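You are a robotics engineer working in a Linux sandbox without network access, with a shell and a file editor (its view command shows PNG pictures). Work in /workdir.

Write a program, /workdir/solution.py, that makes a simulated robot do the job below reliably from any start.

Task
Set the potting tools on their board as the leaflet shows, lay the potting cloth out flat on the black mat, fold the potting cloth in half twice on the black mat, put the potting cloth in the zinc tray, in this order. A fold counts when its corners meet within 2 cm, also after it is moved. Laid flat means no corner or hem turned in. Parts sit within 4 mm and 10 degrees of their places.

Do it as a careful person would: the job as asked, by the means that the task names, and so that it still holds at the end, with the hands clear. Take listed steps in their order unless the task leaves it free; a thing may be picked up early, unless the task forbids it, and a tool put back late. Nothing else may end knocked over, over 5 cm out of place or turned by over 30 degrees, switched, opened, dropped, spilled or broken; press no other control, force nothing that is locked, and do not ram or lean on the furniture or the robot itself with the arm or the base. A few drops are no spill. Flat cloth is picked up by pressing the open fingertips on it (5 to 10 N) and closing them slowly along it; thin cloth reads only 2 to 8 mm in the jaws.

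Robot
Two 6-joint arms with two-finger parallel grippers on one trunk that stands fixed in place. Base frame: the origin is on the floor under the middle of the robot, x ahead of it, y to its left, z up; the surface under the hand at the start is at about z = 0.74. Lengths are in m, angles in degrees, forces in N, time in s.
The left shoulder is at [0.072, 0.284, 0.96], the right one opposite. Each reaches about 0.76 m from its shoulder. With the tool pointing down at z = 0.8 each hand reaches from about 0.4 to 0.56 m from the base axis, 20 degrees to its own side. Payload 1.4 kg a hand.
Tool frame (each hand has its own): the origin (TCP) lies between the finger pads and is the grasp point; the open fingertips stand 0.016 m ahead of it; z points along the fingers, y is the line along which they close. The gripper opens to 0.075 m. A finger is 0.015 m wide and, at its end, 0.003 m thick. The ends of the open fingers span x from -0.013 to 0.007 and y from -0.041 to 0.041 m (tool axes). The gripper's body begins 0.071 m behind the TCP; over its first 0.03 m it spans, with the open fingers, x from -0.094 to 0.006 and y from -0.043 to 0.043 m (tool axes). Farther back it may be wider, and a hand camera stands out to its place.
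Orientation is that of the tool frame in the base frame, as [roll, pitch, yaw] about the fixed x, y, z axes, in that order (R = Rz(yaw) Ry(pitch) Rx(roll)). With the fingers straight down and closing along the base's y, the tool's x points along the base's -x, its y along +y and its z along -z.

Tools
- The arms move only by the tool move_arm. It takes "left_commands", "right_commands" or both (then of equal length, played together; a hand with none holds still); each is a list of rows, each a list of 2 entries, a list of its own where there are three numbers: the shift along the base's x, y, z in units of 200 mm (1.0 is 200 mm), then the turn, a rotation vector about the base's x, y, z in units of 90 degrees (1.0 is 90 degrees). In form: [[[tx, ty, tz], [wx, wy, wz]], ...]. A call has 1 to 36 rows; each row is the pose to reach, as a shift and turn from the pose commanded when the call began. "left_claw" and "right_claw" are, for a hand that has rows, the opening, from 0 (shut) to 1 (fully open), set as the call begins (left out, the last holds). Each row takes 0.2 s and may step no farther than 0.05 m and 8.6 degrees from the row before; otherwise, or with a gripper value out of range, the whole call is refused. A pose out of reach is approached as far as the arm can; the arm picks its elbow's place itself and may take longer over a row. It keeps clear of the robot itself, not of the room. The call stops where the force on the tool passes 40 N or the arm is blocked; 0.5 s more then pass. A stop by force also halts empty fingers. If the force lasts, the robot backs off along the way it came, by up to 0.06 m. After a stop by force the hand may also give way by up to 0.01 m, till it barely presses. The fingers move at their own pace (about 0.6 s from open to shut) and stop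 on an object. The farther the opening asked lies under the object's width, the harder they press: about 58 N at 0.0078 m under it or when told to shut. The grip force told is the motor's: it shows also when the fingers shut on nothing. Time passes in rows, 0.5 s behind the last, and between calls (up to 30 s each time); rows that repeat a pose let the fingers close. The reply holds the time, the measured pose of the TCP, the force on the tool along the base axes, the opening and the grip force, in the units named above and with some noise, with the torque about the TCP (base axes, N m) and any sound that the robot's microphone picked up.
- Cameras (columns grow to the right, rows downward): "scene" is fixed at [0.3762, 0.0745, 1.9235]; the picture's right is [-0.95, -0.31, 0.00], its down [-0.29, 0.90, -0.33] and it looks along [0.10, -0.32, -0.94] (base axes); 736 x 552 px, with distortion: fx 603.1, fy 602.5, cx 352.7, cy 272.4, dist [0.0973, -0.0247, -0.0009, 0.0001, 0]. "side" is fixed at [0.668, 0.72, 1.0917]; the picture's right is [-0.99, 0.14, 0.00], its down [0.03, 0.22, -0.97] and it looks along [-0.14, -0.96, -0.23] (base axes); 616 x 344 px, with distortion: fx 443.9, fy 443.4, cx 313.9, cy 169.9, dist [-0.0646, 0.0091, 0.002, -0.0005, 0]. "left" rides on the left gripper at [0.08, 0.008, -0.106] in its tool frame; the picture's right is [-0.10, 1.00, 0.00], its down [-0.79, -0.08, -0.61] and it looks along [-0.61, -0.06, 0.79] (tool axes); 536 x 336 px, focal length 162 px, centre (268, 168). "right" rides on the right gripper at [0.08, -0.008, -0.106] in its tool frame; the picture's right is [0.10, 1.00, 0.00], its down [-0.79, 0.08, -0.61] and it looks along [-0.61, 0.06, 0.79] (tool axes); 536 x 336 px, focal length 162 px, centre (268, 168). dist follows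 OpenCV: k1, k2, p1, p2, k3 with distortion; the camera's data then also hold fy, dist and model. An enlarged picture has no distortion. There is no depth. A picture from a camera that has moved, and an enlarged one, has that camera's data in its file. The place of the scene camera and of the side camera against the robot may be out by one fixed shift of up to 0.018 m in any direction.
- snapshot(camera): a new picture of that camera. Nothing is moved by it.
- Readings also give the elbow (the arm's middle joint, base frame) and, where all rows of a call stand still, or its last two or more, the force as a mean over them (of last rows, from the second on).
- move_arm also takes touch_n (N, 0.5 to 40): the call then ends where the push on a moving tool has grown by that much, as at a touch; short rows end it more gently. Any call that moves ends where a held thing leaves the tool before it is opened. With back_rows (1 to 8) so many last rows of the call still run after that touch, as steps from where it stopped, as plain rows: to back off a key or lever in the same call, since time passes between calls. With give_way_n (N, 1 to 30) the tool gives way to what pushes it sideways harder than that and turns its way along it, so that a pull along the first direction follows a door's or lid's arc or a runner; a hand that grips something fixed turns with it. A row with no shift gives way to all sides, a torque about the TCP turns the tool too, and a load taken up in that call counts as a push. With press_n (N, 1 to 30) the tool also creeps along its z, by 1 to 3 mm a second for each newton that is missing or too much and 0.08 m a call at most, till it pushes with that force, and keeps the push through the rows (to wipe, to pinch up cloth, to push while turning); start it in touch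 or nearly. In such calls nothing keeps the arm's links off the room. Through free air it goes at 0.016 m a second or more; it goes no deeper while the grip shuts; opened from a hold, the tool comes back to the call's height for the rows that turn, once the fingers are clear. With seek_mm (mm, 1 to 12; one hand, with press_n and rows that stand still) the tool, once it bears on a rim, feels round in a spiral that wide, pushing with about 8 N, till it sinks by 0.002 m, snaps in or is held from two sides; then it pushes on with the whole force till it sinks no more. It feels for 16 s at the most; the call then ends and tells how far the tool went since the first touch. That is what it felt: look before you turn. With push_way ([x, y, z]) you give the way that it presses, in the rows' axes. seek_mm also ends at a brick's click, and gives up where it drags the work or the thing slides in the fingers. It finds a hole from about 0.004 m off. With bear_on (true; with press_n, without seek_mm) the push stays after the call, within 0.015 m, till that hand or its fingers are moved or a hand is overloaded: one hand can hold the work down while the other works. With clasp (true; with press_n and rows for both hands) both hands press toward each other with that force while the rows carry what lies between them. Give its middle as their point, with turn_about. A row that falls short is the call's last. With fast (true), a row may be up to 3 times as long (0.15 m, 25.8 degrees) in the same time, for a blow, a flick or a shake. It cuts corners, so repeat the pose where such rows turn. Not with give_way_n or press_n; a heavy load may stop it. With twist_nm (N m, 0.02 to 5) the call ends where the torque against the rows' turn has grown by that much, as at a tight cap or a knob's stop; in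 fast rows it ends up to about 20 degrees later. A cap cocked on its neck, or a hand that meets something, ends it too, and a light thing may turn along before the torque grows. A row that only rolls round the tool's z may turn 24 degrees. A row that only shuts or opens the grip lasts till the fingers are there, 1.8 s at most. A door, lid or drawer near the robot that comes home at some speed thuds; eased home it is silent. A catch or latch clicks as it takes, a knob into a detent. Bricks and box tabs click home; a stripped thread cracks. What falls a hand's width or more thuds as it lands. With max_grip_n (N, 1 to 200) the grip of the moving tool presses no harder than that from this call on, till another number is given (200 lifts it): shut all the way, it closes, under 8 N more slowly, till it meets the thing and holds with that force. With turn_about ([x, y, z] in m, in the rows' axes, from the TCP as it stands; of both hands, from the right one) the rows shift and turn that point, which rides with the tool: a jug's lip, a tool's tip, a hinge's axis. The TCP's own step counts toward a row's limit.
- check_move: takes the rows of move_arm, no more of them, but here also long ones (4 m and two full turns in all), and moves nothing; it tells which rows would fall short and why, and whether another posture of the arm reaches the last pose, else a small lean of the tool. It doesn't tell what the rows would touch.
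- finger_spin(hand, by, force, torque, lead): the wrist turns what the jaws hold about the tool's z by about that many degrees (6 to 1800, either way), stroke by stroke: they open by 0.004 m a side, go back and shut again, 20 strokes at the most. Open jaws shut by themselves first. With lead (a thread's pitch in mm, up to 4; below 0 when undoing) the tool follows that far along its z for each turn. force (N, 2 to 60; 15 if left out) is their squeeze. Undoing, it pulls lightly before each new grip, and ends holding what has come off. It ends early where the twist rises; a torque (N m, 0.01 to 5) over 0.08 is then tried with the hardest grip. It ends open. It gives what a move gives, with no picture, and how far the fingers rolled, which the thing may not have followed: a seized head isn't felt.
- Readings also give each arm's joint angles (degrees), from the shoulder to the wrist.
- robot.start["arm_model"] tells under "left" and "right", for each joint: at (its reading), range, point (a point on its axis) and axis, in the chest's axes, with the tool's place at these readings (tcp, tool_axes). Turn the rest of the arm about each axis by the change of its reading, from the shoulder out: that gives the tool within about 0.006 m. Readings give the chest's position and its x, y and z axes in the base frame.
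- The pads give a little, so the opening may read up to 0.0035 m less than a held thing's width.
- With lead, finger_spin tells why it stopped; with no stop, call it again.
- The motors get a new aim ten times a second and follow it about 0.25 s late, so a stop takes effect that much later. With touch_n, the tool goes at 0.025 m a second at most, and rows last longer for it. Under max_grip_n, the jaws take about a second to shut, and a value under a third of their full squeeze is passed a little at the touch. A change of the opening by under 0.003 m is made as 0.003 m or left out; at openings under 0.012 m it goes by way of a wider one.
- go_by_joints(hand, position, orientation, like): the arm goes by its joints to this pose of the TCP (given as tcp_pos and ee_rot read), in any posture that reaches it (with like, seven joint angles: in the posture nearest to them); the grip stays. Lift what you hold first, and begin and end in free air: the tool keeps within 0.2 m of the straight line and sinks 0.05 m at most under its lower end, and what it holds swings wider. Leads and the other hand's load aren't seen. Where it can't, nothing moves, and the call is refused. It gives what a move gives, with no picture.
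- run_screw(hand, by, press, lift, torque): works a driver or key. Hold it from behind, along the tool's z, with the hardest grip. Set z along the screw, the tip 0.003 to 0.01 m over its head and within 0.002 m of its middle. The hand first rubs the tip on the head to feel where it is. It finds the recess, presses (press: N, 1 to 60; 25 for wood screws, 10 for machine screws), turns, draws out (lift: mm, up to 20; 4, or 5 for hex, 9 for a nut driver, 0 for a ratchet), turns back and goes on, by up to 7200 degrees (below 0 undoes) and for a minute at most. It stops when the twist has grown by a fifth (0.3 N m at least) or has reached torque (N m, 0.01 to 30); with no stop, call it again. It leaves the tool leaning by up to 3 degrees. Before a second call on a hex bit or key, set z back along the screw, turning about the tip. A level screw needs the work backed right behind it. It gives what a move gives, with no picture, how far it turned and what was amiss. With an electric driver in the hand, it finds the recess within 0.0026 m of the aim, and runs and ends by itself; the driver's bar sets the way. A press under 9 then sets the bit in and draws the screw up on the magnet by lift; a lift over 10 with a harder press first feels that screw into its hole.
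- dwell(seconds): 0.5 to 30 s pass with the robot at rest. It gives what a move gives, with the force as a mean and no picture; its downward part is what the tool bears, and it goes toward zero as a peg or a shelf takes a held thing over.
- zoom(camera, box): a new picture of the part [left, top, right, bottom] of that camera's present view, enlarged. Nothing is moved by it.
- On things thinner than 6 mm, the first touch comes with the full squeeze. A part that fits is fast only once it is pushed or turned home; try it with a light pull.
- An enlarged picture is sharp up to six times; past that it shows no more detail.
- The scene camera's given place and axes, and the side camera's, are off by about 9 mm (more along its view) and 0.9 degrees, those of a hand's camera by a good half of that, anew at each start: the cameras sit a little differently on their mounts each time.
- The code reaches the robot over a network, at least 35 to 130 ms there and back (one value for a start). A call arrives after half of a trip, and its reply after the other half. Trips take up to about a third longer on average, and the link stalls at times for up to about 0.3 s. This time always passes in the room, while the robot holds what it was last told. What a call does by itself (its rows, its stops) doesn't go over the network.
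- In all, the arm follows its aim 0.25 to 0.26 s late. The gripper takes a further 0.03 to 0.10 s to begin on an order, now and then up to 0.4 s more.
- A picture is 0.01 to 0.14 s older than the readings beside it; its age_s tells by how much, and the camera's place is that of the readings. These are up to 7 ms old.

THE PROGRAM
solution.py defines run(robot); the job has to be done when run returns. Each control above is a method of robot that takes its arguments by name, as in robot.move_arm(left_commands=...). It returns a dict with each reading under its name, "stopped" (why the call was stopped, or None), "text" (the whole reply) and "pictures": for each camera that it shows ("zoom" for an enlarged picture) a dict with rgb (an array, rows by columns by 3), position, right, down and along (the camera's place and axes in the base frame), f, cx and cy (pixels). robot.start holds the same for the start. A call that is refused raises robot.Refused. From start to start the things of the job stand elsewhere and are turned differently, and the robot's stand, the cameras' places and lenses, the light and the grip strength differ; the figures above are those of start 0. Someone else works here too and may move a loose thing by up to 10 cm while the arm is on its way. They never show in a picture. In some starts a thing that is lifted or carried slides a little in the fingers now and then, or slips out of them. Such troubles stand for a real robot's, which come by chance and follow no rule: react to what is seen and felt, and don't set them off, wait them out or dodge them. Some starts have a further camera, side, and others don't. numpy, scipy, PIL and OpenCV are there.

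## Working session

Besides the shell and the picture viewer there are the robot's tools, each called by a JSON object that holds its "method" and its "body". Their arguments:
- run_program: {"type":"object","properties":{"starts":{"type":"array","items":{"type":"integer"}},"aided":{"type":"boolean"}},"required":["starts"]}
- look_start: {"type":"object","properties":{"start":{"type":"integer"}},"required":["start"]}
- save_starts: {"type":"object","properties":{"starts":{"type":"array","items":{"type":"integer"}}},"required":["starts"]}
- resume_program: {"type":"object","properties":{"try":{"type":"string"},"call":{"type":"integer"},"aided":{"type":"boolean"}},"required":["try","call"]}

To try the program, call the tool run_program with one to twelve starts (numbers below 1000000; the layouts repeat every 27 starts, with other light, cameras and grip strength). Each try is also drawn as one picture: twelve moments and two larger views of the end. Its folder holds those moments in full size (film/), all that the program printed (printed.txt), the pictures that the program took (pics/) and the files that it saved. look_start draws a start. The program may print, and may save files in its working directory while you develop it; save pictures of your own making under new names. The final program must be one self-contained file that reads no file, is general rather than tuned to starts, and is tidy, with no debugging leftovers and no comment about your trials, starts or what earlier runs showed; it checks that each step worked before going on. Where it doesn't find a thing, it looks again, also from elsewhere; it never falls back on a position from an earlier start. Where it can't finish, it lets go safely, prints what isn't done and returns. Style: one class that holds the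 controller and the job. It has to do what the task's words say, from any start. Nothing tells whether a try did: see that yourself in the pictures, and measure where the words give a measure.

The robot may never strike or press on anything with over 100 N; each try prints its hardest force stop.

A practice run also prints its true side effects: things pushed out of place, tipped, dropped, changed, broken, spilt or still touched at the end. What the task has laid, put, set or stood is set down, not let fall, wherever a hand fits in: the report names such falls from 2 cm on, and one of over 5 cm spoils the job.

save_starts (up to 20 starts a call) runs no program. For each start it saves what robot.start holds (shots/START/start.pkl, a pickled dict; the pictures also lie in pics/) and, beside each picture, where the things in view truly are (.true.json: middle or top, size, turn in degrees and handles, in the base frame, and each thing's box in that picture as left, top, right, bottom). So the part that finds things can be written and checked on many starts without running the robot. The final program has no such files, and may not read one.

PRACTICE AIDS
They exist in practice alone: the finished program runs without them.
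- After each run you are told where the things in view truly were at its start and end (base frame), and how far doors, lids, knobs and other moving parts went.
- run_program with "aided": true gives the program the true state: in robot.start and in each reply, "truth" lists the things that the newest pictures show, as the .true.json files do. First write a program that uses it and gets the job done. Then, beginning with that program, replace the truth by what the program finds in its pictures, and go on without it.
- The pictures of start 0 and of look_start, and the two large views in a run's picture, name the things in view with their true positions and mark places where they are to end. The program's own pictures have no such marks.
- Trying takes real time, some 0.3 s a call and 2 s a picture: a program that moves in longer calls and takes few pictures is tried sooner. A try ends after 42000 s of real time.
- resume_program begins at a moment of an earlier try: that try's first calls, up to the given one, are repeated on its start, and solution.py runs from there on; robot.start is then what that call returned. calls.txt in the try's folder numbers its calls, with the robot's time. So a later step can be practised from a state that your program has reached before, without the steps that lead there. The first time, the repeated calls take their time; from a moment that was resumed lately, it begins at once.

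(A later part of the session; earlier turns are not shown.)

```bash
cd /workdir && cat exp/tlib.py exp/t1.py; grep -a "SMOOTH\|ROUND" runs/045_start18/dev.txt | awk '{print}' | sed 's/\[[-0-9, ]*\] \[[-0-9, ]*\] open/open/' | cut -c1-170 | sed -n '6,70p' | awk 'NR%2==1'
```

```text
class Corner:
    def __init__(s,j,i):
        s.j,s.i=j,i;s.find()
    def find(s):
        j=s.j;v=j.cloth_in_sight();st=squareness(v);C=true_corners(j)[s.i,:2]+offset(j);Q=hem_corners(v);k=np.linalg.norm(Q-C,axis=1).argmin()
        s.v,s.st,s.k,s.c=v,st,k,Q[k];s.out=unit(Q[k]-Q.mean(0));return s
    def at(s,d,gap):
        j=s.j;best=min(((c.min(),h,T[c.argmin()]) for h in HANDS for T,c in [j.pinch_options(h,s.c-s.out*d,heading(s.out),gap,.1)]),key=lambda o:o[0]);s.hand=best[1];return best[2]
    def tell(s,tag):
        j=s.j;h=getattr(s,'hand',None);ims=[]
        if h and not j.parked(h):
            T=s.at(.03,.05);a=T[:3,0]*[1,1,0];j.follow({h:[shifted(T,.05*UP),shifted(T,.05*UP+.07*a),shifted(T,.02*UP+.07*a)]},.03,claws={h:.075})
            r=j.zoom_on(h,box_corners(np.r_[s.c-.035*s.out,MAT_Z+.01],[.04,.04,.012])).rgb;j.follow({h:[shifted(j.where(h),.05*UP)]},still=0)
            frame(cv2.resize(r,(300,220),interpolation=cv2.INTER_AREA),'%d %s'%(s.i,tag))
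        s.find();C=true_corners(j)[s.i];d=C[:2]+offset(j)-s.c
        log(s.i,tag,'in %d side %d z %d missing %d'%(-d@s.out*1e3,d@across(s.out)*1e3,C[2]*1e3-742,s.st.missing[s.k]*1e3),np.round(s.st.short*1e3).astype(int),tshort(j))
    def sweep(s,gap,outer=.007,start=.05):
        j=s.j;T=s.at(outer+gap/2,gap);h=s.hand;S=shifted(T,lift_to(-s.out*(start-outer),0.))
        j.travel(h,shifted(S,.05*UP),gap,still=1);j.follow({h:[shifted(S,.008*UP)]},.02);j.settle(h,shifted(S,.006*UP),.002,2)
        j.follow({h:[shifted(T,.006*UP)]},.012);j.settle(h,shifted(T,.005*UP),.002,2);j.follow({h:[shifted(T,.001*UP)]},.006,free=False);j.press({h:T},gap,7);return T
    def up(s,gap): s.j.let_go([s.hand],gap)
    def slant(s,gap,outer=.007):
        j=s.j;T=s.at(outer+gap/2,gap);h=s.hand;P=[shifted(T,lift_to(-s.out*a,z)) for a,z in ((.04,.045),(.036,.025),(.016,.016),(.002,.008))]
        j.travel(h,P[0],gap,still=1);j.follow({h:P[1:]},.012);j.settle(h,shifted(T,.006*UP),.002,2);j.follow({h:[shifted(T,.001*UP)]},.006,free=False);j.press({h:T},gap,7);return T
    def cure(s,gap,outer,reopen):
        j=s.j;s.slant(gap,outer);j.gather([s.hand]);log('   gap',j.gap(s.hand));j.work_jaws([s.hand],reopen,2,**j.push([s.hand],7));s.up(reopen)
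def run(robot):
    j=restore_from(robot,'/workdir/runs/050_start17/ck_60.pkl');guarded(body,j);times(j)
def body(j):
    c=Corner(j,1)
    c.cure(.05,.007,.048);c.tell('wide')
    c.cure(.028,.005,.028);c.tell('narrow')
    if true_corners(j)[1,2]>.748: c.cure(.036,.005,.034);c.tell('middle')
ROUND 005_round share 0.72 {'left': '1.0', 'right': '1.0'} open 0.70 tshort [86, 24, 140, 11] z [5, 6, 16, 3] t 1362 n 903
SMOOTH 007_smooth share 0.982 flaw 34 astray 47 [3, 1, 1, 34] [0, 5, 5, 7] open 0.98 tshort [16, 39, 42, 10] z [8, 1, 14, 6] t 1442
SMOOTH 009_smooth share 0.989 flaw 34 astray 44 [2, 3, 1, 34] [0, 6, 5, 6] open 0.99 tshort [12, 39, 41, 5] z [7, 1, 14, 4] t 1483
SMOOTH 011_smooth share 0.981 flaw 32 astray 48 [3, 3, 1, 32] [1, 5, 4, 7] open 0.98 tshort [14, 44, 40, 3] z [8, 1, 17, 4] t 1530
ROUND 013_round share 0.98 {'left': '1.0', 'right': '1.0'} open 0.99 tshort [6, 38, 44, 7] z [2, 1, 18, 3] t 1551 n 1017
SMOOTH 015_smooth share 0.927 flaw 36 astray 84 [36, 3, 1, 34] [16, 4, 4, 14] open 0.93 tshort [18, 47, 74, 71] z [1, 1, 1, -1] t 1637
SMOOTH 017_smooth share 0.992 flaw 32 astray 32 [4, 3, 2, 32] [1, 5, 3, 6] open 1.00 tshort [9, 41, 41, 8] z [1, 1, 14, 1] t 1685
SMOOTH 019_smooth share 0.997 flaw 32 astray 27 [4, 3, 3, 32] [1, 4, 3, 5] open 0.99 tshort [8, 40, 42, 6] z [1, 1, 13, 1] t 1725
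SMOOTH 021_smooth share 1.005 flaw 32 astray 24 [3, 3, 3, 32] [2, 4, 4, 5] open 1.00 tshort [10, 40, 37, 3] z [1, 1, 8, 1] t 1764
SMOOTH 023_smooth share 0.943 flaw 37 astray 59 [4, 13, 3, 37] [15, 5, 7, 9] open 0.95 tshort [36, 39, 38, 37] z [0, 1, 9, 20] t 1827
SMOOTH 025_smooth share 0.999 flaw 33 astray 20 [3, 4, 2, 33] [0, 2, 5, 5] open 1.00 tshort [13, 36, 37, 14] z [3, 1, 9, 18] t 1872
SMOOTH 027_smooth share 1.003 flaw 31 astray 28 [4, 4, 2, 31] [0, 1, 4, 4] open 1.00 tshort [8, 39, 38, 11] z [7, 1, 9, 20] t 1916
SMOOTH 029_smooth share 0.997 flaw 31 astray 35 [4, 8, 1, 31] [1, 1, 4, 5] open 1.00 tshort [8, 38, 37, 12] z [7, 1, 9, 20] t 1954
SMOOTH 031_smooth share 0.944 flaw 51 astray 62 [3, 8, 2, 36] [2, 6, 7, 8] open 0.94 tshort [55, 42, 40, 16] z [0, 1, 10, 18] t 2016
SMOOTH 033_smooth share 1.001 flaw 32 astray 42 [3, 3, 3, 32] [0, 0, 4, 5] open 1.00 tshort [17, 38, 39, 14] z [1, 1, 10, 20] t 2056
SMOOTH 035_smooth share 1.002 flaw 31 astray 56 [6, 5, 4, 31] [0, 0, 4, 5] open 1.00 tshort [13, 38, 39, 11] z [1, 1, 6, 21] t 2102
SMOOTH 037_smooth share 0.997 flaw 31 astray 9 [3, 4, 3, 31] [0, 0, 3, 5] open 0.98 tshort [11, 38, 42, 11] z [1, 1, 6, 20] t 2142
SMOOTH 039_smooth share 0.965 flaw 33 astray 48 [2, 3, 7, 33] [0, 2, 6, 6] open 0.97 tshort [33, 44, 38, 12] z [12, 1, 6, 15] t 2206
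SMOOTH 041_smooth share 0.993 flaw 32 astray 55 [3, 4, 3, 32] [0, 7, 3, 5] open 1.00 tshort [15, 37, 40, 9] z [3, 1, 6, 17] t 2244
SMOOTH 043_smooth share 1.005 flaw 32 astray 33 [3, 4, 5, 32] [0, 5, 4, 5] open 1.00 tshort [15, 37, 37, 9] z [1, 1, 5, 19] t 2281
ROUND 045_round share 1.00 {'left': '0.8', 'right': '0.7'} open 1.00 tshort [14, 38, 38, 8] z [4, 1, 5, 19] t 2304 n 1461
SMOOTH 047_smooth share 0.998 flaw 33 astray 37 [3, 3, 5, 33] [0, 9, 4, 5] open 0.99 tshort [16, 37, 38, 9] z [1, 1, 5, 19] t 2385
SMOOTH 049_smooth share 1.003 flaw 32 astray 18 [2, 4, 6, 32] [0, 8, 4, 5] open 1.00 tshort [15, 38, 38, 9] z [1, 1, 5, 19] t 2424
SMOOTH 051_smooth share 1.002 flaw 32 astray 30 [3, 3, 5, 32] [0, 7, 3, 4] open 1.00 tshort [14, 38, 37, 7] z [1, 1, 4, 19] t 2468
ROUND 053_round share 1.00 {'left': '0.7', 'right': '1.0'} open 0.99 tshort [14, 37, 37, 5] z [1, 1, 4, 20] t 2488 n 1570
SMOOTH 055_smooth share 0.997 flaw 31 astray 73 [31, 6, 2, 5] [6, 3, 6, 2] open 1.00 tshort [8, 41, 41, 5] z [10, 1, 6, 8] t 2577
SMOOTH 057_smooth share 1.004 flaw 31 astray 56 [31, 2, 1, 4] [6, 2, 5, 2] open 1.00 tshort [8, 41, 38, 6] z [10, 1, 6, 17] t 2623
SMOOTH 059_smooth share 1.010 flaw 31 astray 13 [31, 3, 3, 5] [6, 3, 5, 2] open 1.00 tshort [4, 36, 38, 9] z [1, 1, 11, 8] t 2666
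ROUND 061_round share 1.00 {'left': '1.0', 'right': '0.7'} open 1.00 tshort [4, 38, 38, 2] z [8, 1, 7, 6] t 2689 n 1695
SMOOTH 063_smooth share 0.912 flaw 55 astray 59 [19, 12, 4, 4] [2, 3, 4, 3] open 0.91 tshort [5, 72, 66, 25] z [8, 10, 14, 5] t 2774
SMOOTH 065_smooth share 0.985 flaw 35 astray 60 [35, 3, 4, 4] [12, 6, 2, 5] open 0.98 tshort [3, 40, 46, 19] z [6, 1, 8, 3] t 2811
SMOOTH 067_smooth share 1.003 flaw 33 astray 7 [33, 3, 4, 5] [7, 6, 4, 3] open 0.99 tshort [3, 39, 37, 9] z [9, 1, 11, 4] t 2856
SMOOTH 069_smooth share 1.005 flaw 32 astray 8 [32, 3, 3, 3] [7, 6, 3, 3] open 0.99 tshort [3, 39, 37, 8] z [9, 1, 10, 4] t 2897
```

```bash
cd /workdir && sed -n 1,30p t70.py && cat > t105.py <<'E'
# round views: squareness data + trailing side
exec(open('vl.py').read())
import glob,re
rows=[]
for r in sorted(glob.glob('runs/055_*')+glob.glob('runs/059_*')+glob.glob('runs/078_*')):
    tr=np.zeros(2);last=None
    for l in open(r+'/dev.txt'):
        if l.startswith('   lay way'): tr=-direction(np.radians(float(l.split()[2])));last='lay'
        if l.startswith(('ROUND','SMOOTH')):
            f='%s/v_%s.pkl'%(r,l.split()[1])
            if last=='lay' and float(l.split()[3])>.5:
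                V=vload(f);s=squareness(V);sp=edge_spots(V);hems=[]
                for a,b in zip(s.corners,np.roll(s.corners,-1,0)): hems.append(sp.hem[cKDTree(sp.edge).query(a+np.outer(np.linspace(.1,.9,25),b-a))[1]].mean())
                k=int(np.argmax([across(unit(a-b))@tr for a,b in zip(s.corners,np.roll(s.corners,-1,0))]))
                R=lambda x,m=1e3:np.round(np.roll(x,-k)*m).astype(int).tolist()
                rs=rolled_side(V,s,tr)
                print(r[5:].replace('_start','/'),l.split()[1][:3],'%.2f'%V.share,'short',R(s.short),'hem',R(np.array(hems),10),'miss',R(s.missing),'notch',R(s.notches),'rolled',rs and (rs[0]-k)%4)
                rows.append((f,tr))
            last=None
pickle.dump(rows,open('tmp/lays.pkl','wb'))
E
python t105.py
```

```text
exec(open('vl.py').read())
import glob,time
def show(V,size,half=.27,marks=(),label=''):
    G=plan_points(V.middle,half);k=size/2/half;im=cv2.resize(plan_sample(V,V.rgb,G)[::-1],(size,size),interpolation=cv2.INTER_AREA);im=np.clip(im*(210/np.percentile(im,98)),0,255).astype(np.uint8)
    def px(p): q=(p[:2]-G[0,0])*k;return int(q[0]),int(size-q[1])
    S=edge_spots(V)
    for p,a,h,w in zip(S.edge,S.along,S.hem,S.worth): cv2.circle(im,px(p-.008*across(a)),2,(int(255*min(1,2-2*h)),int(255*min(1,2*h)),0),-1)
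    for c in V.corners:
        if c.own>.3: cv2.circle(im,px(c.tip),int(10*c.own),(0,255,255),1)
    for n,p in enumerate(V.C): cv2.circle(im,px(p[:2]+V.off),3,(0,80,255),-1)
    for p in marks: cv2.circle(im,px(p),7,(255,255,255),2)
    cv2.putText(im,label,(4,14),0,.45,(255,255,0));return im
def sheet(ims,cols):
    ims=ims+[0*ims[0]]*(-len(ims)%cols);Image.fromarray(np.vstack([np.hstack(ims[i:i+cols]) for i in range(0,len(ims),cols)])).save('tmp/m.png')
if __name__=='__main__':
    fs=[f for s,n in ((21,4),(24,3),(19,7),(10,8),(25,8),(31,4)) for f in sorted(glob.glob('runs/045_start%d/v_*_round.pkl'%s))[1:n]]
    t=time.time();sheet([show(vload(f),330,label=f[14:22]) for f in fs[:24]],6);print(time.time()-t)
055/17 005 0.82 short [-3, 47, 23, 87] hem [10, 8, 3, 10] miss [3, 3, 6, 4] notch [0, 8, 6, 1] rolled 2
055/17 006 0.84 short [1, 46, -1, 73] hem [10, 10, 9, 10] miss [2, 13, 5, 3] notch [0, 2, 8, 2] rolled 2
055/17 019 0.76 short [3, 94, -8, 84] hem [9, 8, 2, 10] miss [2, 40, 4, 4] notch [21, 17, 1, 1] rolled 2
055/17 020 0.85 short [-4, 47, 3, 69] hem [10, 10, 4, 9] miss [2, 3, 7, 27] notch [0, 0, 8, 7] rolled 2
055/18 004 0.79 short [4, 69, 9, 86] hem [0, 10, 6, 8] miss [3, 4, 16, 4] notch [2, 1, 8, 2] rolled 2
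055/18 005 0.78 short [5, 92, -2, 75] hem [3, 9, 8, 9] miss [8, 1, 1, 21] notch [3, 4, 10, 4] rolled 2
055/18 006 0.72 short [-3, 110, 25, 84] hem [1, 9, 1, 8] miss [4, 7, 3, 20] notch [3, 2, 10, 3] rolled 2
055/18 007 0.80 short [3, 68, 1, 79] hem [10, 9, 5, 10] miss [15, 5, 18, 6] notch [2, 1, 6, 2] rolled 2
055/18 008 0.79 short [-2, 79, 6, 84] hem [2, 10, 2, 9] miss [6, 4, 11, 3] notch [3, 2, 3, 2] rolled 2
055/18 012 0.69 short [8, -6, -7, 128] hem [9, 9, 1, 1] miss [28, 3, 40, 95] notch [13, 20, 85, 73] rolled 2
055/18 013 0.85 short [5, 45, -4, 63] hem [10, 10, 7, 10] miss [1, 4, 5, 5] notch [0, 9, 5, 3] rolled 2
055/21 002 0.70 short [58, 36, 88, 42] hem [10, 3, 5, 10] miss [4, 3, 69, 1] notch [1, 54, 43, 0] rolled 1
055/21 003 0.71 short [48, 20, 144, 1] hem [9, 8, 9, 1] miss [34, 3, 19, 4] notch [16, 9, 6, 12] rolled 3
055/21 004 0.62 short [3, 162, -7, 136] hem [10, 9, 8, 6] miss [3, 4, 8, 16] notch [0, 1, 6, 6] rolled 2
055/21 005 0.86 short [6, 60, 2, 61] hem [10, 10, 10, 10] miss [2, 2, 1, 2] notch [1, 0, 1, 2] rolled 2
055/21 019 0.84 short [-4, 69, 10, 60] hem [10, 10, 4, 10] miss [3, 3, 3, 4] notch [1, 2, 4, 2] rolled 2
055/21 028 0.76 short [6, 139, -5, 54] hem [10, 10, 5, 10] miss [3, 1, 2, 10] notch [0, 2, 10, 1] rolled 2
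055/21 029 0.84 short [-3, 71, 5, 57] hem [10, 10, 4, 10] miss [2, 3, 1, 10] notch [0, 2, 2, 2] rolled 2
055/24 002 0.76 short [31, 22, 4, 122] hem [10, 9, 2, 5] miss [33, 1, 11, 4] notch [16, 7, 7, 23] rolled 2
055/24 003 0.86 short [-5, 39, 2, 72] hem [10, 9, 9, 10] miss [2, 3, 16, 1] notch [0, 6, 7, 5] rolled 2
055/24 015 0.80 short [-7, 79, 8, 69] hem [1, 10, 10, 10] miss [4, 4, 3, 4] notch [1, 1, 4, 4] rolled 0
055/24 016 0.69 short [-5, 137, 9, 91] hem [1, 8, 6, 10] miss [4, 6, 16, 8] notch [2, 1, 11, 1] rolled 2
055/24 017 0.76 short [-1, 76, 4, 108] hem [1, 8, 3, 10] miss [3, 4, 7, 2] notch [2, 2, 3, 1] rolled 2
055/24 018 0.76 short [-4, 94, 2, 97] hem [3, 10, 0, 10] miss [2, 3, 1, 4] notch [0, 1, 1, 2] rolled 2
055/24 019 0.75 short [1, 89, -2, 104] hem [1, 10, 0, 10] miss [4, 4, 3, 2] notch [2, 2, 1, 2] rolled 2
059/17 001 0.55 short [149, 15, 152, 50] hem [8, 10, 0, 4] miss [2, 3, 9, 12] notch [0, 8, 1, 11] rolled 3
059/17 002 0.52 short [130, 63, -37, 199] hem [7, 7, 0, 0] miss [5, 3, 27, 4] notch [2, 2, 1, 5] rolled 2
059/17 003 0.67 short [30, 70, 152, 6] hem [10, 8, 5, 0] miss [2, 16, 3, 23] notch [5, 13, 0, 10] rolled 3
059/17 004 0.52 short [-20, 72, 137, 20] hem [7, 0, 0, 8] miss [3, 58, 8, 27] notch [35, 28, 11, 4] rolled 1
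059/17 005 0.75 short [6, 11, 2, 16] hem [8, 10, 2, 1] miss [55, 2, 3, 167] notch [31, 0, 142, 140] rolled 2
059/17 006 0.84 short [4, 33, 21, 81] hem [10, 9, 4, 10] miss [3, 4, 7, 7] notch [0, 1, 7, 5] rolled 2
059/18 001 0.51 short [29, 214, 16, 67] hem [8, 0, 0, 7] miss [3, 68, 18, 24] notch [47, 53, 8, 11] rolled 2
059/18 002 0.60 short [75, 32, 144, 7] hem [7, 4, 6, 2] miss [49, 26, 3, 45] notch [22, 10, 24, 38] rolled 3
059/18 003 0.58 short [-2, 166, 2, 126] hem [8, 5, 3, 6] miss [2, 54, 7, 15] notch [24, 36, 3, 4] rolled 2
059/18 004 0.76 short [3, 34, -5, 151] hem [10, 9, 1, 9] miss [1, 2, 9, 0] notch [0, 2, 9, 6] rolled 2
059/18 011 0.51 short [109, 59, -123, 232] hem [5, 5, 0, 3] miss [16, 5, 20, 31] notch [11, 11, 7, 18] rolled 2
059/18 012 0.84 short [3, 12, 35, 86] hem [10, 8, 3, 10] miss [1, 5, 12, 10] notch [0, 7, 10, 2] rolled 2
059/21 002 0.67 short [33, -4, 135, 93] hem [10, 0, 1, 7] miss [3, 26, 25, 6] notch [13, 20, 5, 14] rolled 1
059/21 003 0.82 short [57, 7, 55, 21] hem [6, 6, 8, 6] miss [11, 12, 3, 30] notch [3, 16, 18, 5] rolled 3
059/21 008 0.83 short [-2, 58, 10, 66] hem [10, 9, 8, 10] miss [1, 20, 1, 6] notch [2, 2, 10, 0] rolled 2
059/21 013 0.83 short [-3, 61, 5, 82] hem [10, 10, 9, 9] miss [2, 3, 6, 3] notch [0, 3, 8, 4] rolled 2
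059/21 018 0.60 short [1, 206, 1, 104] hem [10, 7, 5, 7] miss [2, 3, 2, 13] notch [0, 7, 4, 2] rolled 2
059/21 019 0.81 short [-7, 84, 13, 60] hem [3, 10, 9, 10] miss [4, 3, 1, 2] notch [1, 3, 2, 4] rolled 2
059/21 025 0.51 short [37, 75, 26, 229] hem [10, 6, 0, 1] miss [12, 4, 24, 29] notch [1, 18, 22, 19] rolled 2
059/24 003 0.63 short [20, -2, 149, 80] hem [9, 0, 6, 10] miss [18, 8, 36, 1] notch [34, 21, 18, 10] rolled 1
059/24 004 0.88 short [6, 47, 20, 23] hem [10, 7, 7, 10] miss [23, 2, 4, 19] notch [6, 8, 12, 10] rolled 2
078/54 003 0.52 short [116, 81, 102, 83] hem [8, 6, 2, 5] miss [25, 11, 3, 11] notch [14, 8, 18, 23] rolled 3
078/54 004 0.65 short [27, 58, 85, 22] hem [5, 2, 3, 8] miss [3, 1, 108, 31] notch [17, 90, 88, 5] rolled 1
078/54 005 0.76 short [2, 89, 20, 59] hem [10, 7, 0, 9] miss [2, 17, 33, 5] notch [2, 8, 31, 2] rolled 2
078/54 006 0.84 short [4, 43, 19, 63] hem [10, 10, 3, 8] miss [5, 3, 1, 7] notch [1, 1, 9, 5] rolled 2
078/54 017 0.87 short [-1, 39, 21, 56] hem [10, 9, 5, 8] miss [2, 1, 4, 1] notch [0, 2, 7, 4] rolled 2
078/54 026 0.92 short [3, 40, 9, 28] hem [10, 10, 10, 9] miss [2, 4, 5, 2] notch [0, 4, 0, 2] rolled 2
078/54 041 0.79 short [-1, 97, 25, 45] hem [10, 4, 6, 10] miss [5, 2, 28, 9] notch [0, 15, 19, 6] rolled 2
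078/54 042 0.90 short [5, 36, 14, 48] hem [10, 9, 10, 7] miss [1, 3, 3, 1] notch [0, 4, 0, 0] rolled 2
078/54 053 0.82 short [4, 73, 20, 56] hem [10, 6, 3, 8] miss [2, 2, 21, 9] notch [0, 5, 12, 7] rolled 2
078/54 067 0.74 short [4, 128, 6, 78] hem [10, 8, 4, 9] miss [5, 3, 0, 5] notch [0, 0, 6, 5] rolled 2
078/54 068 0.69 short [7, 150, 10, 65] hem [10, 7, 1, 9] miss [2, 19, 8, 14] notch [4, 14, 11, 2] rolled 2
078/54 069 0.59 short [25, 133, 33, 136] hem [9, 8, 1, 0] miss [32, 2, 7, 2] notch [2, 3, 3, 26] rolled 2
078/55 009 0.82 short [4, 109, -3, 7] hem [10, 9, 3, 10] miss [1, 4, 28, 14] notch [1, 9, 22, 12] rolled 2
078/55 010 0.81 short [10, 69, 7, 66] hem [5, 9, 2, 8] miss [10, 2, 1, 3] notch [2, 3, 1, 8] rolled 2
078/55 022 0.81 short [1, 77, 6, 71] hem [5, 10, 7, 10] miss [13, 3, 2, 5] notch [2, 2, 1, 8] rolled 2
078/55 032 0.87 short [2, 48, 3, 51] hem [10, 10, 10, 8] miss [24, 3, 2, 1] notch [2, 2, 1, 4] rolled 2
078/55 042 0.81 short [0, 71, 8, 73] hem [3, 10, 8, 8] miss [12, 3, 1, 4] notch [2, 5, 12, 1] rolled 2
078/55 052 0.78 short [2, 65, 22, 85] hem [6, 10, 6, 8] miss [18, 3, 2, 1] notch [2, 3, 8, 4] rolled 2
078/55 053 0.78 short [-2, 85, 13, 72] hem [1, 10, 9, 8] miss [14, 5, 4, 10] notch [2, 5, 1, 10] rolled 0
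078/55 054 0.78 short [2, 83, 5, 72] hem [6, 9, 0, 9] miss [31, 2, 11, 2] notch [5, 6, 4, 11] rolled 2
078/55 055 0.79 short [0, 102, 3, 48] hem [4, 10, 2, 10] miss [3, 2, 2, 3] notch [10, 4, 11, 2] rolled 2
078/55 056 0.70 short [1, 104, 11, 113] hem [1, 10, 5, 9] miss [13, 3, 6, 2] notch [1, 2, 2, 9] rolled 2
078/55 057 0.60 short [1, 147, 4, 156] hem [3, 9, 1, 6] miss [12, 4, 4, 11] notch [2, 3, 3, 3] rolled 2
078/55 058 0.69 short [-6, 125, 15, 103] hem [1, 9, 7, 9] miss [7, 6, 9, 5] notch [2, 4, 5, 4] rolled 2
078/55 059 0.70 short [3, 112, 2, 113] hem [1, 9, 1, 8] miss [8, 5, 6, 1] notch [2, 3, 2, 4] rolled 2
078/55 060 0.77 short [1, 65, 10, 88] hem [7, 8, 7, 8] miss [43, 2, 15, 3] notch [38, 6, 5, 15] rolled 2
078/55 061 0.76 short [12, 125, -5, 64] hem [6, 10, 2, 9] miss [3, 3, 2, 3] notch [7, 4, 1, 11] rolled 2
078/55 062 0.76 short [-1, 85, 5, 83] hem [9, 9, 9, 8] miss [38, 2, 28, 2] notch [18, 4, 9, 10] rolled 2
078/55 063 0.80 short [5, 104, -10, 34] hem [10, 9, 4, 9] miss [25, 4, 2, 10] notch [5, 7, 3, 5] rolled 2
078/55 064 0.86 short [2, 47, 2, 56] hem [7, 10, 6, 10] miss [18, 1, 10, 5] notch [20, 2, 8, 2] rolled 2
078/57 001 0.55 short [57, 181, 36, 50] hem [10, 0, 0, 8] miss [3, 38, 40, 13] notch [32, 26, 30, 14] rolled 2
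078/57 002 0.72 short [46, 58, 70, 28] hem [4, 10, 7, 4] miss [20, 16, 25, 10] notch [23, 12, 2, 9] rolled 3
078/57 003 0.68 short [26, 57, -8, 155] hem [10, 8, 1, 9] miss [3, 2, 24, 1] notch [14, 6, 13, 0] rolled 2
078/57 004 0.68 short [12, 100, 0, 121] hem [7, 9, 4, 8] miss [28, 2, 15, 2] notch [28, 3, 6, 8] rolled 2
078/57 005 0.77 short [6, 103, -6, 76] hem [9, 8, 6, 10] miss [2, 8, 20, 3] notch [15, 13, 8, 5] rolled 2
078/57 006 0.59 short [4, 159, 4, 150] hem [10, 9, 4, 7] miss [3, 3, 8, 8] notch [4, 0, 8, 11] rolled 2
078/57 012 0.54 short [84, 149, 63, 82] hem [9, 4, 1, 7] miss [3, 2, 38, 12] notch [10, 18, 17, 14] rolled 2
078/57 013 0.84 short [4, 99, -4, 12] hem [10, 8, 10, 9] miss [3, 3, 2, 23] notch [0, 6, 8, 14] rolled 2
078/57 014 0.85 short [9, 62, 13, 44] hem [10, 9, 6, 9] miss [2, 4, 5, 1] notch [0, 10, 3, 0] rolled 2
078/57 038 0.58 short [119, 63, 67, 16] hem [5, 8, 7, 5] miss [12, 47, 2, 78] notch [32, 35, 54, 55] rolled 3
078/57 039 0.54 short [64, 183, -39, 77] hem [8, 5, 0, 8] miss [14, 53, 20, 15] notch [58, 34, 6, 3] rolled 2
078/57 040 0.63 short [17, 93, -27, 161] hem [10, 7, 0, 7] miss [2, 3, 23, 21] notch [10, 20, 15, 6] rolled 2
078/57 041 0.86 short [3, 44, 6, 51] hem [10, 8, 10, 10] miss [4, 26, 2, 2] notch [1, 3, 4, 4] rolled 2
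078/57 049 0.77 short [27, 54, 18, 56] hem [9, 2, 2, 10] miss [2, 30, 2, 13] notch [14, 28, 20, 5] rolled 2
078/57 050 0.69 short [-1, 124, 7, 113] hem [10, 7, 7, 10] miss [3, 3, 16, 2] notch [0, 2, 7, 5] rolled 2
078/57 051 0.75 short [-1, 88, 32, 81] hem [4, 6, 8, 7] miss [4, 18, 11, 9] notch [3, 4, 5, 7] rolled 2
078/57 052 0.84 short [9, 59, 10, 53] hem [9, 9, 8, 10] miss [2, 23, 0, 9] notch [6, 2, 6, 1] rolled 2
078/57 064 0.54 short [65, 166, 13, 87] hem [9, 0, 0, 7] miss [22, 2, 60, 0] notch [5, 43, 49, 10] rolled 2
```

```bash
cd /workdir && grep -a "SMOOTH\|ROUND\|stroke\|lay way" runs/078_start54/dev.txt | sed -n '11,100p' | sed 's/SMOOTH //; s/_smooth//; s/ share//; s/open //; s/, /,/g' | cut -c1-175 | head -78
```

```text
ROUND 005_round 0.76 {'left': '1.0','right': '1.0'} 0.76 tshort [57,13,190,34] z [1,14,1,-1] t 1395 n 964
   lay way 65 cost 0.41 11.0 drag 0.0 len 0.33 [array([ 0.35 ,-0.056]),array([ 0.633,-0.189])]
006 0.840 flaw 63 astray 183 [5,3,1,7] [1,1,9,5] [4,43,19,63] [44,46] 0.85 tshort [44,22,75,9] z [11,13,14,2] t 1459
   stroke right [ -52. -102.    0.] 0 [[-5,0,4],[-6,0,4],[-61,-102,6]]
007 0.982 flaw 14 astray 61 [6,2,2,6] [4,2,0,1] [2,6,14,4] [9,10] 0.98 tshort [6,20,18,7] z [0,14,14,2] t 1478
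   stroke right [ 57. -39.   0.] 0 [[1,3,5],[0,2,4],[61,-26,2]]
008 0.982 flaw 10 astray 100 [5,2,2,6] [1,4,0,0] [7,9,2,10] [6,14] 0.98 tshort [7,8,20,9] z [0,14,14,-1] t 1501
   stroke right [-52. -53.   0.] 0 [[0,2,5],[-1,2,4],[-51,-47,6]]
009 0.997 flaw 13 astray 16 [5,3,3,6] [1,3,0,0] [1,0,1,13] [5,5] 0.99 tshort [1,9,21,6] z [2,14,14,2] t 1520
   stroke right [-28.  -3.   0.] 0 [[-2,1,9],[-5,2,9],[-42,4,9]]
010 0.989 flaw 22 astray 16 [22,3,2,9] [3,3,2,2] [-3,0,5,2] [-3,6] 0.98 tshort [3,16,12,3] z [2,14,9,4] t 1536
   stroke right [49.  9.  0.] 0 [[2,3,6],[2,3,5],[58,14,4]]
011 0.989 flaw 14 astray 63 [4,2,3,6] [0,4,0,2] [1,1,-1,14] [-1,13] 0.99 tshort [-1,7,17,5] z [-1,14,9,0] t 1558
   stroke right [-21.  28.   0.] 0 [[0,0,5],[-1,0,4],[-15,28,6]]
012 1.002 flaw 7 astray 30 [4,3,2,6] [0,3,3,1] [-1,2,7,0] [1,4] 1.00 tshort [1,7,10,3] z [0,14,11,1] t 1579
   stroke right [-37. -15.   0.] 0 [[-2,0,9],[-8,1,9],[-59,-11,9]]
013 0.988 flaw 31 astray 36 [31,4,2,6] [3,4,2,6] [-3,0,7,1] [-3,6] 0.99 tshort [4,12,10,3] z [3,14,8,4] t 1596
   stroke right [81. -2.  0.] 0 [[2,0,6],[4,1,5],[91,1,3]]
014 0.980 flaw 24 astray 56 [4,3,3,5] [1,4,0,6] [3,0,-5,24] [-2,18] 0.98 tshort [1,5,23,6] z [0,14,9,1] t 1617
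ROUND 015_round 0.98 {'left': '1.0','right': '1.0'} 0.98 tshort [1,5,23,6] z [0,14,9,1] t 1617 n 1103
   stroke right [-90.  14.   0.] 0 [[1,1,6],[1,1,6],[-66,23,9]]
   lay way -165 cost 0.38 12.3 drag 0.07 len 0.33 [array([ 0.214,-0.218]),array([ 0.296,-0.526])]
017 0.872 flaw 56 astray 207 [1,2,1,4] [4,0,2,7] [56,-1,39,21] [43,37] 0.88 tshort [-1,44,26,56] z [1,13,9,0] t 1707
   stroke right [78. 17.  0.] 0 [[0,0,4],[0,0,4],[71,17,3]]
018 0.986 flaw 15 astray 166 [1,2,1,5] [1,0,2,0] [13,-1,5,15] [13,11] 0.99 tshort [-1,10,21,14] z [-1,13,10,0] t 1726
   stroke right [ 41. -42.   0.] 0 [[0,0,6],[0,0,6],[31,-30,6]]
019 0.957 flaw 34 astray 165 [2,2,1,5] [17,0,0,0] [34,0,3,6] [6,24] 0.96 tshort [-1,7,12,35] z [-1,13,10,0] t 1741
   stroke right [ 16. -16.   0.] 0 [[0,0,6],[0,0,6],[2,-2,6]]
020 0.957 flaw 33 astray 165 [3,2,1,5] [16,0,0,1] [33,0,3,6] [7,24] 0.96 tshort [-1,7,13,34] z [-1,13,10,0] t 1755
   stroke right [ 16. -16.   0.] 0 [[-1,1,6],[-1,1,6],[2,-1,6]]
021 0.957 flaw 34 astray 165 [3,2,2,5] [17,0,0,0] [34,0,4,3] [6,23] 0.96 tshort [-1,7,11,35] z [-1,13,10,0] t 1769
   stroke right [ 16. -16.   0.] 0 [[0,0,6],[0,0,6],[1,-1,6]]
022 0.957 flaw 34 astray 165 [3,2,1,5] [17,0,0,0] [34,0,4,3] [6,23] 0.96 tshort [-1,7,11,35] z [-1,13,10,0] t 1785
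   stroke right [ 16. -16.   0.] 0 [[0,0,6],[0,0,6],[2,-2,6]]
023 0.957 flaw 34 astray 165 [2,2,1,5] [17,0,0,0] [34,0,3,4] [6,23] 0.96 tshort [-1,7,10,35] z [-1,13,9,0] t 1801
ROUND 024_round 0.96 {'left': '1.0','right': '1.0'} 0.96 tshort [-1,7,10,35] z [-1,13,9,0] t 1801 n 1221
ROUND 025_round 0.79 {'left': '1.0','right': '1.0'} 0.81 tshort [58,185,8,10] z [4,13,8,5] t 1880 n 1274
   lay way -165 cost 0.28 8.7 drag 0.07 len 0.33 [array([ 0.214,-0.217]),array([ 0.296,-0.528])]
026 0.924 flaw 40 astray 217 [2,2,4,5] [2,0,4,0] [28,3,40,9] [24,32] 0.93 tshort [4,44,12,28] z [4,12,2,0] t 1946
   stroke right [57. 16.  0.] 0 [[0,1,4],[-1,1,3],[50,14,2]]
027 0.987 flaw 16 astray 176 [0,2,2,4] [4,0,0,0] [14,2,7,16] [17,10] 0.99 tshort [1,11,16,14] z [3,12,2,0] t 1965
   stroke right [ 43. -40.   0.] 0 [[-1,1,6],[-1,1,6],[32,-28,6]]
028 0.961 flaw 31 astray 180 [1,2,3,5] [12,0,0,0] [31,2,7,3] [9,22] 0.96 tshort [2,12,9,32] z [5,12,8,0] t 1980
   stroke right [-84.  76.   0.] 0 [[-1,2,4],[-1,2,3],[-79,79,6]]
029 0.963 flaw 21 astray 71 [2,3,4,4] [3,0,10,1] [6,-2,21,11] [2,24] 0.96 tshort [1,30,11,9] z [2,12,4,2] t 2002
   stroke right [46. 49.  0.] 0 [[2,-1,6],[2,-1,4],[55,41,4]]
030 0.996 flaw 9 astray 52 [2,4,7,3] [2,6,0,1] [0,1,9,2] [5,4] 1.00 tshort [8,15,6,3] z [10,12,4,2] t 2023
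   stroke right [-34. -39.   0.] 0 [[-3,-1,8],[-4,-1,8],[-45,-40,8]]
031 1.005 flaw 21 astray 29 [21,2,3,4] [1,2,0,3] [-3,4,-3,1] [-3,3] 1.00 tshort [1,10,6,8] z [3,13,4,2] t 2045
   stroke right [64. -3.  0.] 0 [[2,-2,6],[1,-2,5],[74,-4,3]]
032 0.990 flaw 21 astray 55 [4,1,3,0] [0,1,0,0] [5,7,1,21] [5,19] 0.99 tshort [2,20,7,7] z [10,13,2,0] t 2067
   stroke right [-65. -17.   0.] 0 [[4,0,7],[4,0,6],[-68,-20,7]]
033 1.009 flaw 15 astray 23 [15,3,3,3] [0,0,0,2] [-1,3,-1,1] [-4,5] 1.00 tshort [3,8,4,7] z [6,12,4,3] t 2086
   stroke right [17. 24.  0.] 0 [[0,0,4],[0,0,4],[6,14,4]]
034 1.003 flaw 10 astray 18 [10,2,3,4] [0,1,0,2] [2,5,-1,1] [2,2] 1.00 tshort [3,8,8,8] z [4,12,4,3] t 2106
   stroke right [ 18. -20.   0.] 0 [[-2,0,6],[-2,0,5],[4,-9,5]]
035 0.998 flaw 6 astray 19 [6,3,3,4] [0,3,0,2] [0,4,0,5] [5,0] 1.00 tshort [4,11,5,6] z [4,12,3,3] t 2124
   stroke right [35. 10.  0.] 0 [[4,0,5],[3,0,4],[46,7,4]]
036 1.007 flaw 5 astray 23 [5,2,2,4] [0,1,0,1] [2,3,0,2] [1,4] 1.00 tshort [2,8,5,3] z [4,12,1,1] t 2146
   stroke right [-32.  -7.   0.] 0 [[-4,2,9],[-6,2,9],[-57,-2,9]]
037 1.006 flaw 31 astray 36 [31,2,3,4] [1,2,0,6] [-3,1,-1,0] [-4,1] 1.00 tshort [2,6,4,5] z [4,12,3,4] t 2163
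   stroke right [ 67. -17.   0.] 0 [[1,3,6],[0,2,4],[72,-8,4]]
038 1.004 flaw 10 astray 71 [4,1,2,1] [0,1,0,1] [3,3,0,10] [2,10] 1.00 tshort [2,8,5,2] z [4,12,2,0] t 2186
   stroke right [-16.  16.   0.] 0 [[-1,3,6],[-1,3,5],[-8,27,7]]
039 0.982 flaw 24 astray 51 [4,2,1,3] [0,0,0,0] [5,7,8,24] [10,21] 0.99 tshort [19,24,8,6] z [23,12,1,0] t 2206
   stroke right [-45. -38.   0.] 0 [[-2,-1,7],[-2,-1,7],[-58,-43,7]]
ROUND 040_round 1.01 {'left': '1.0','right': '1.0'} 1.00 tshort [6,11,4,5] z [2,13,3,4] t 2224 n 1493
   lay way 15 cost 0.27 8.4 drag 0.0 len 0.32 [array([ 0.516,-0.13 ]),array([ 0.601,-0.447])]
ROUND 041_round 0.79 {'left': '1.0','right': '1.0'} 0.80 tshort [55,52,4,116] z [4,13,3,23] t 2290 n 1528
   lay way -165 cost 0.28 8.5 drag 0.07 len 0.32 [array([ 0.214,-0.215]),array([ 0.297,-0.529])]
042 0.897 flaw 48 astray 217 [1,1,3,3] [0,0,4,0] [48,5,36,14] [33,40] 0.90 tshort [7,40,13,47] z [2,13,1,2] t 2357
   stroke right [66. 16.  0.] 0 [[-1,0,4],[-1,-1,3],[60,12,3]]
043 0.992 flaw 11 astray 162 [1,2,2,5] [2,0,1,0] [10,2,9,11] [9,13] 1.00 tshort [3,11,14,11] z [-1,13,4,2] t 2377
   stroke right [-56. -57.   0.] 0 [[-4,-2,9],[-6,-3,9],[-67,-61,9]]
044 0.980 flaw 42 astray 147 [2,1,2,42] [0,0,8,24] [13,2,-1,9] [8,8] 1.00 tshort [3,13,11,12] z [2,13,2,2] t 2399
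   stroke right [76. 84.  0.] 0 [[3,-1,6],[2,-1,5],[82,75,5]]
045 1.002 flaw 6 astray 54 [3,1,3,5] [0,0,1,0] [5,4,6,3] [4,8] 1.00 tshort [6,12,7,7] z [2,13,4,0] t 2419
   stroke right [-38.  30.   0.] 0 [[-1,-1,4],[-1,-1,3],[-30,29,5]]
```

```bash
cd /workdir && python t85.py 6 300 runs/078_start54/v_0{08,09,10,12,13,14,33,34,35,36,37,38,53,54,55,58,62,65}_smooth.pkl
```

```text
(no output)
```

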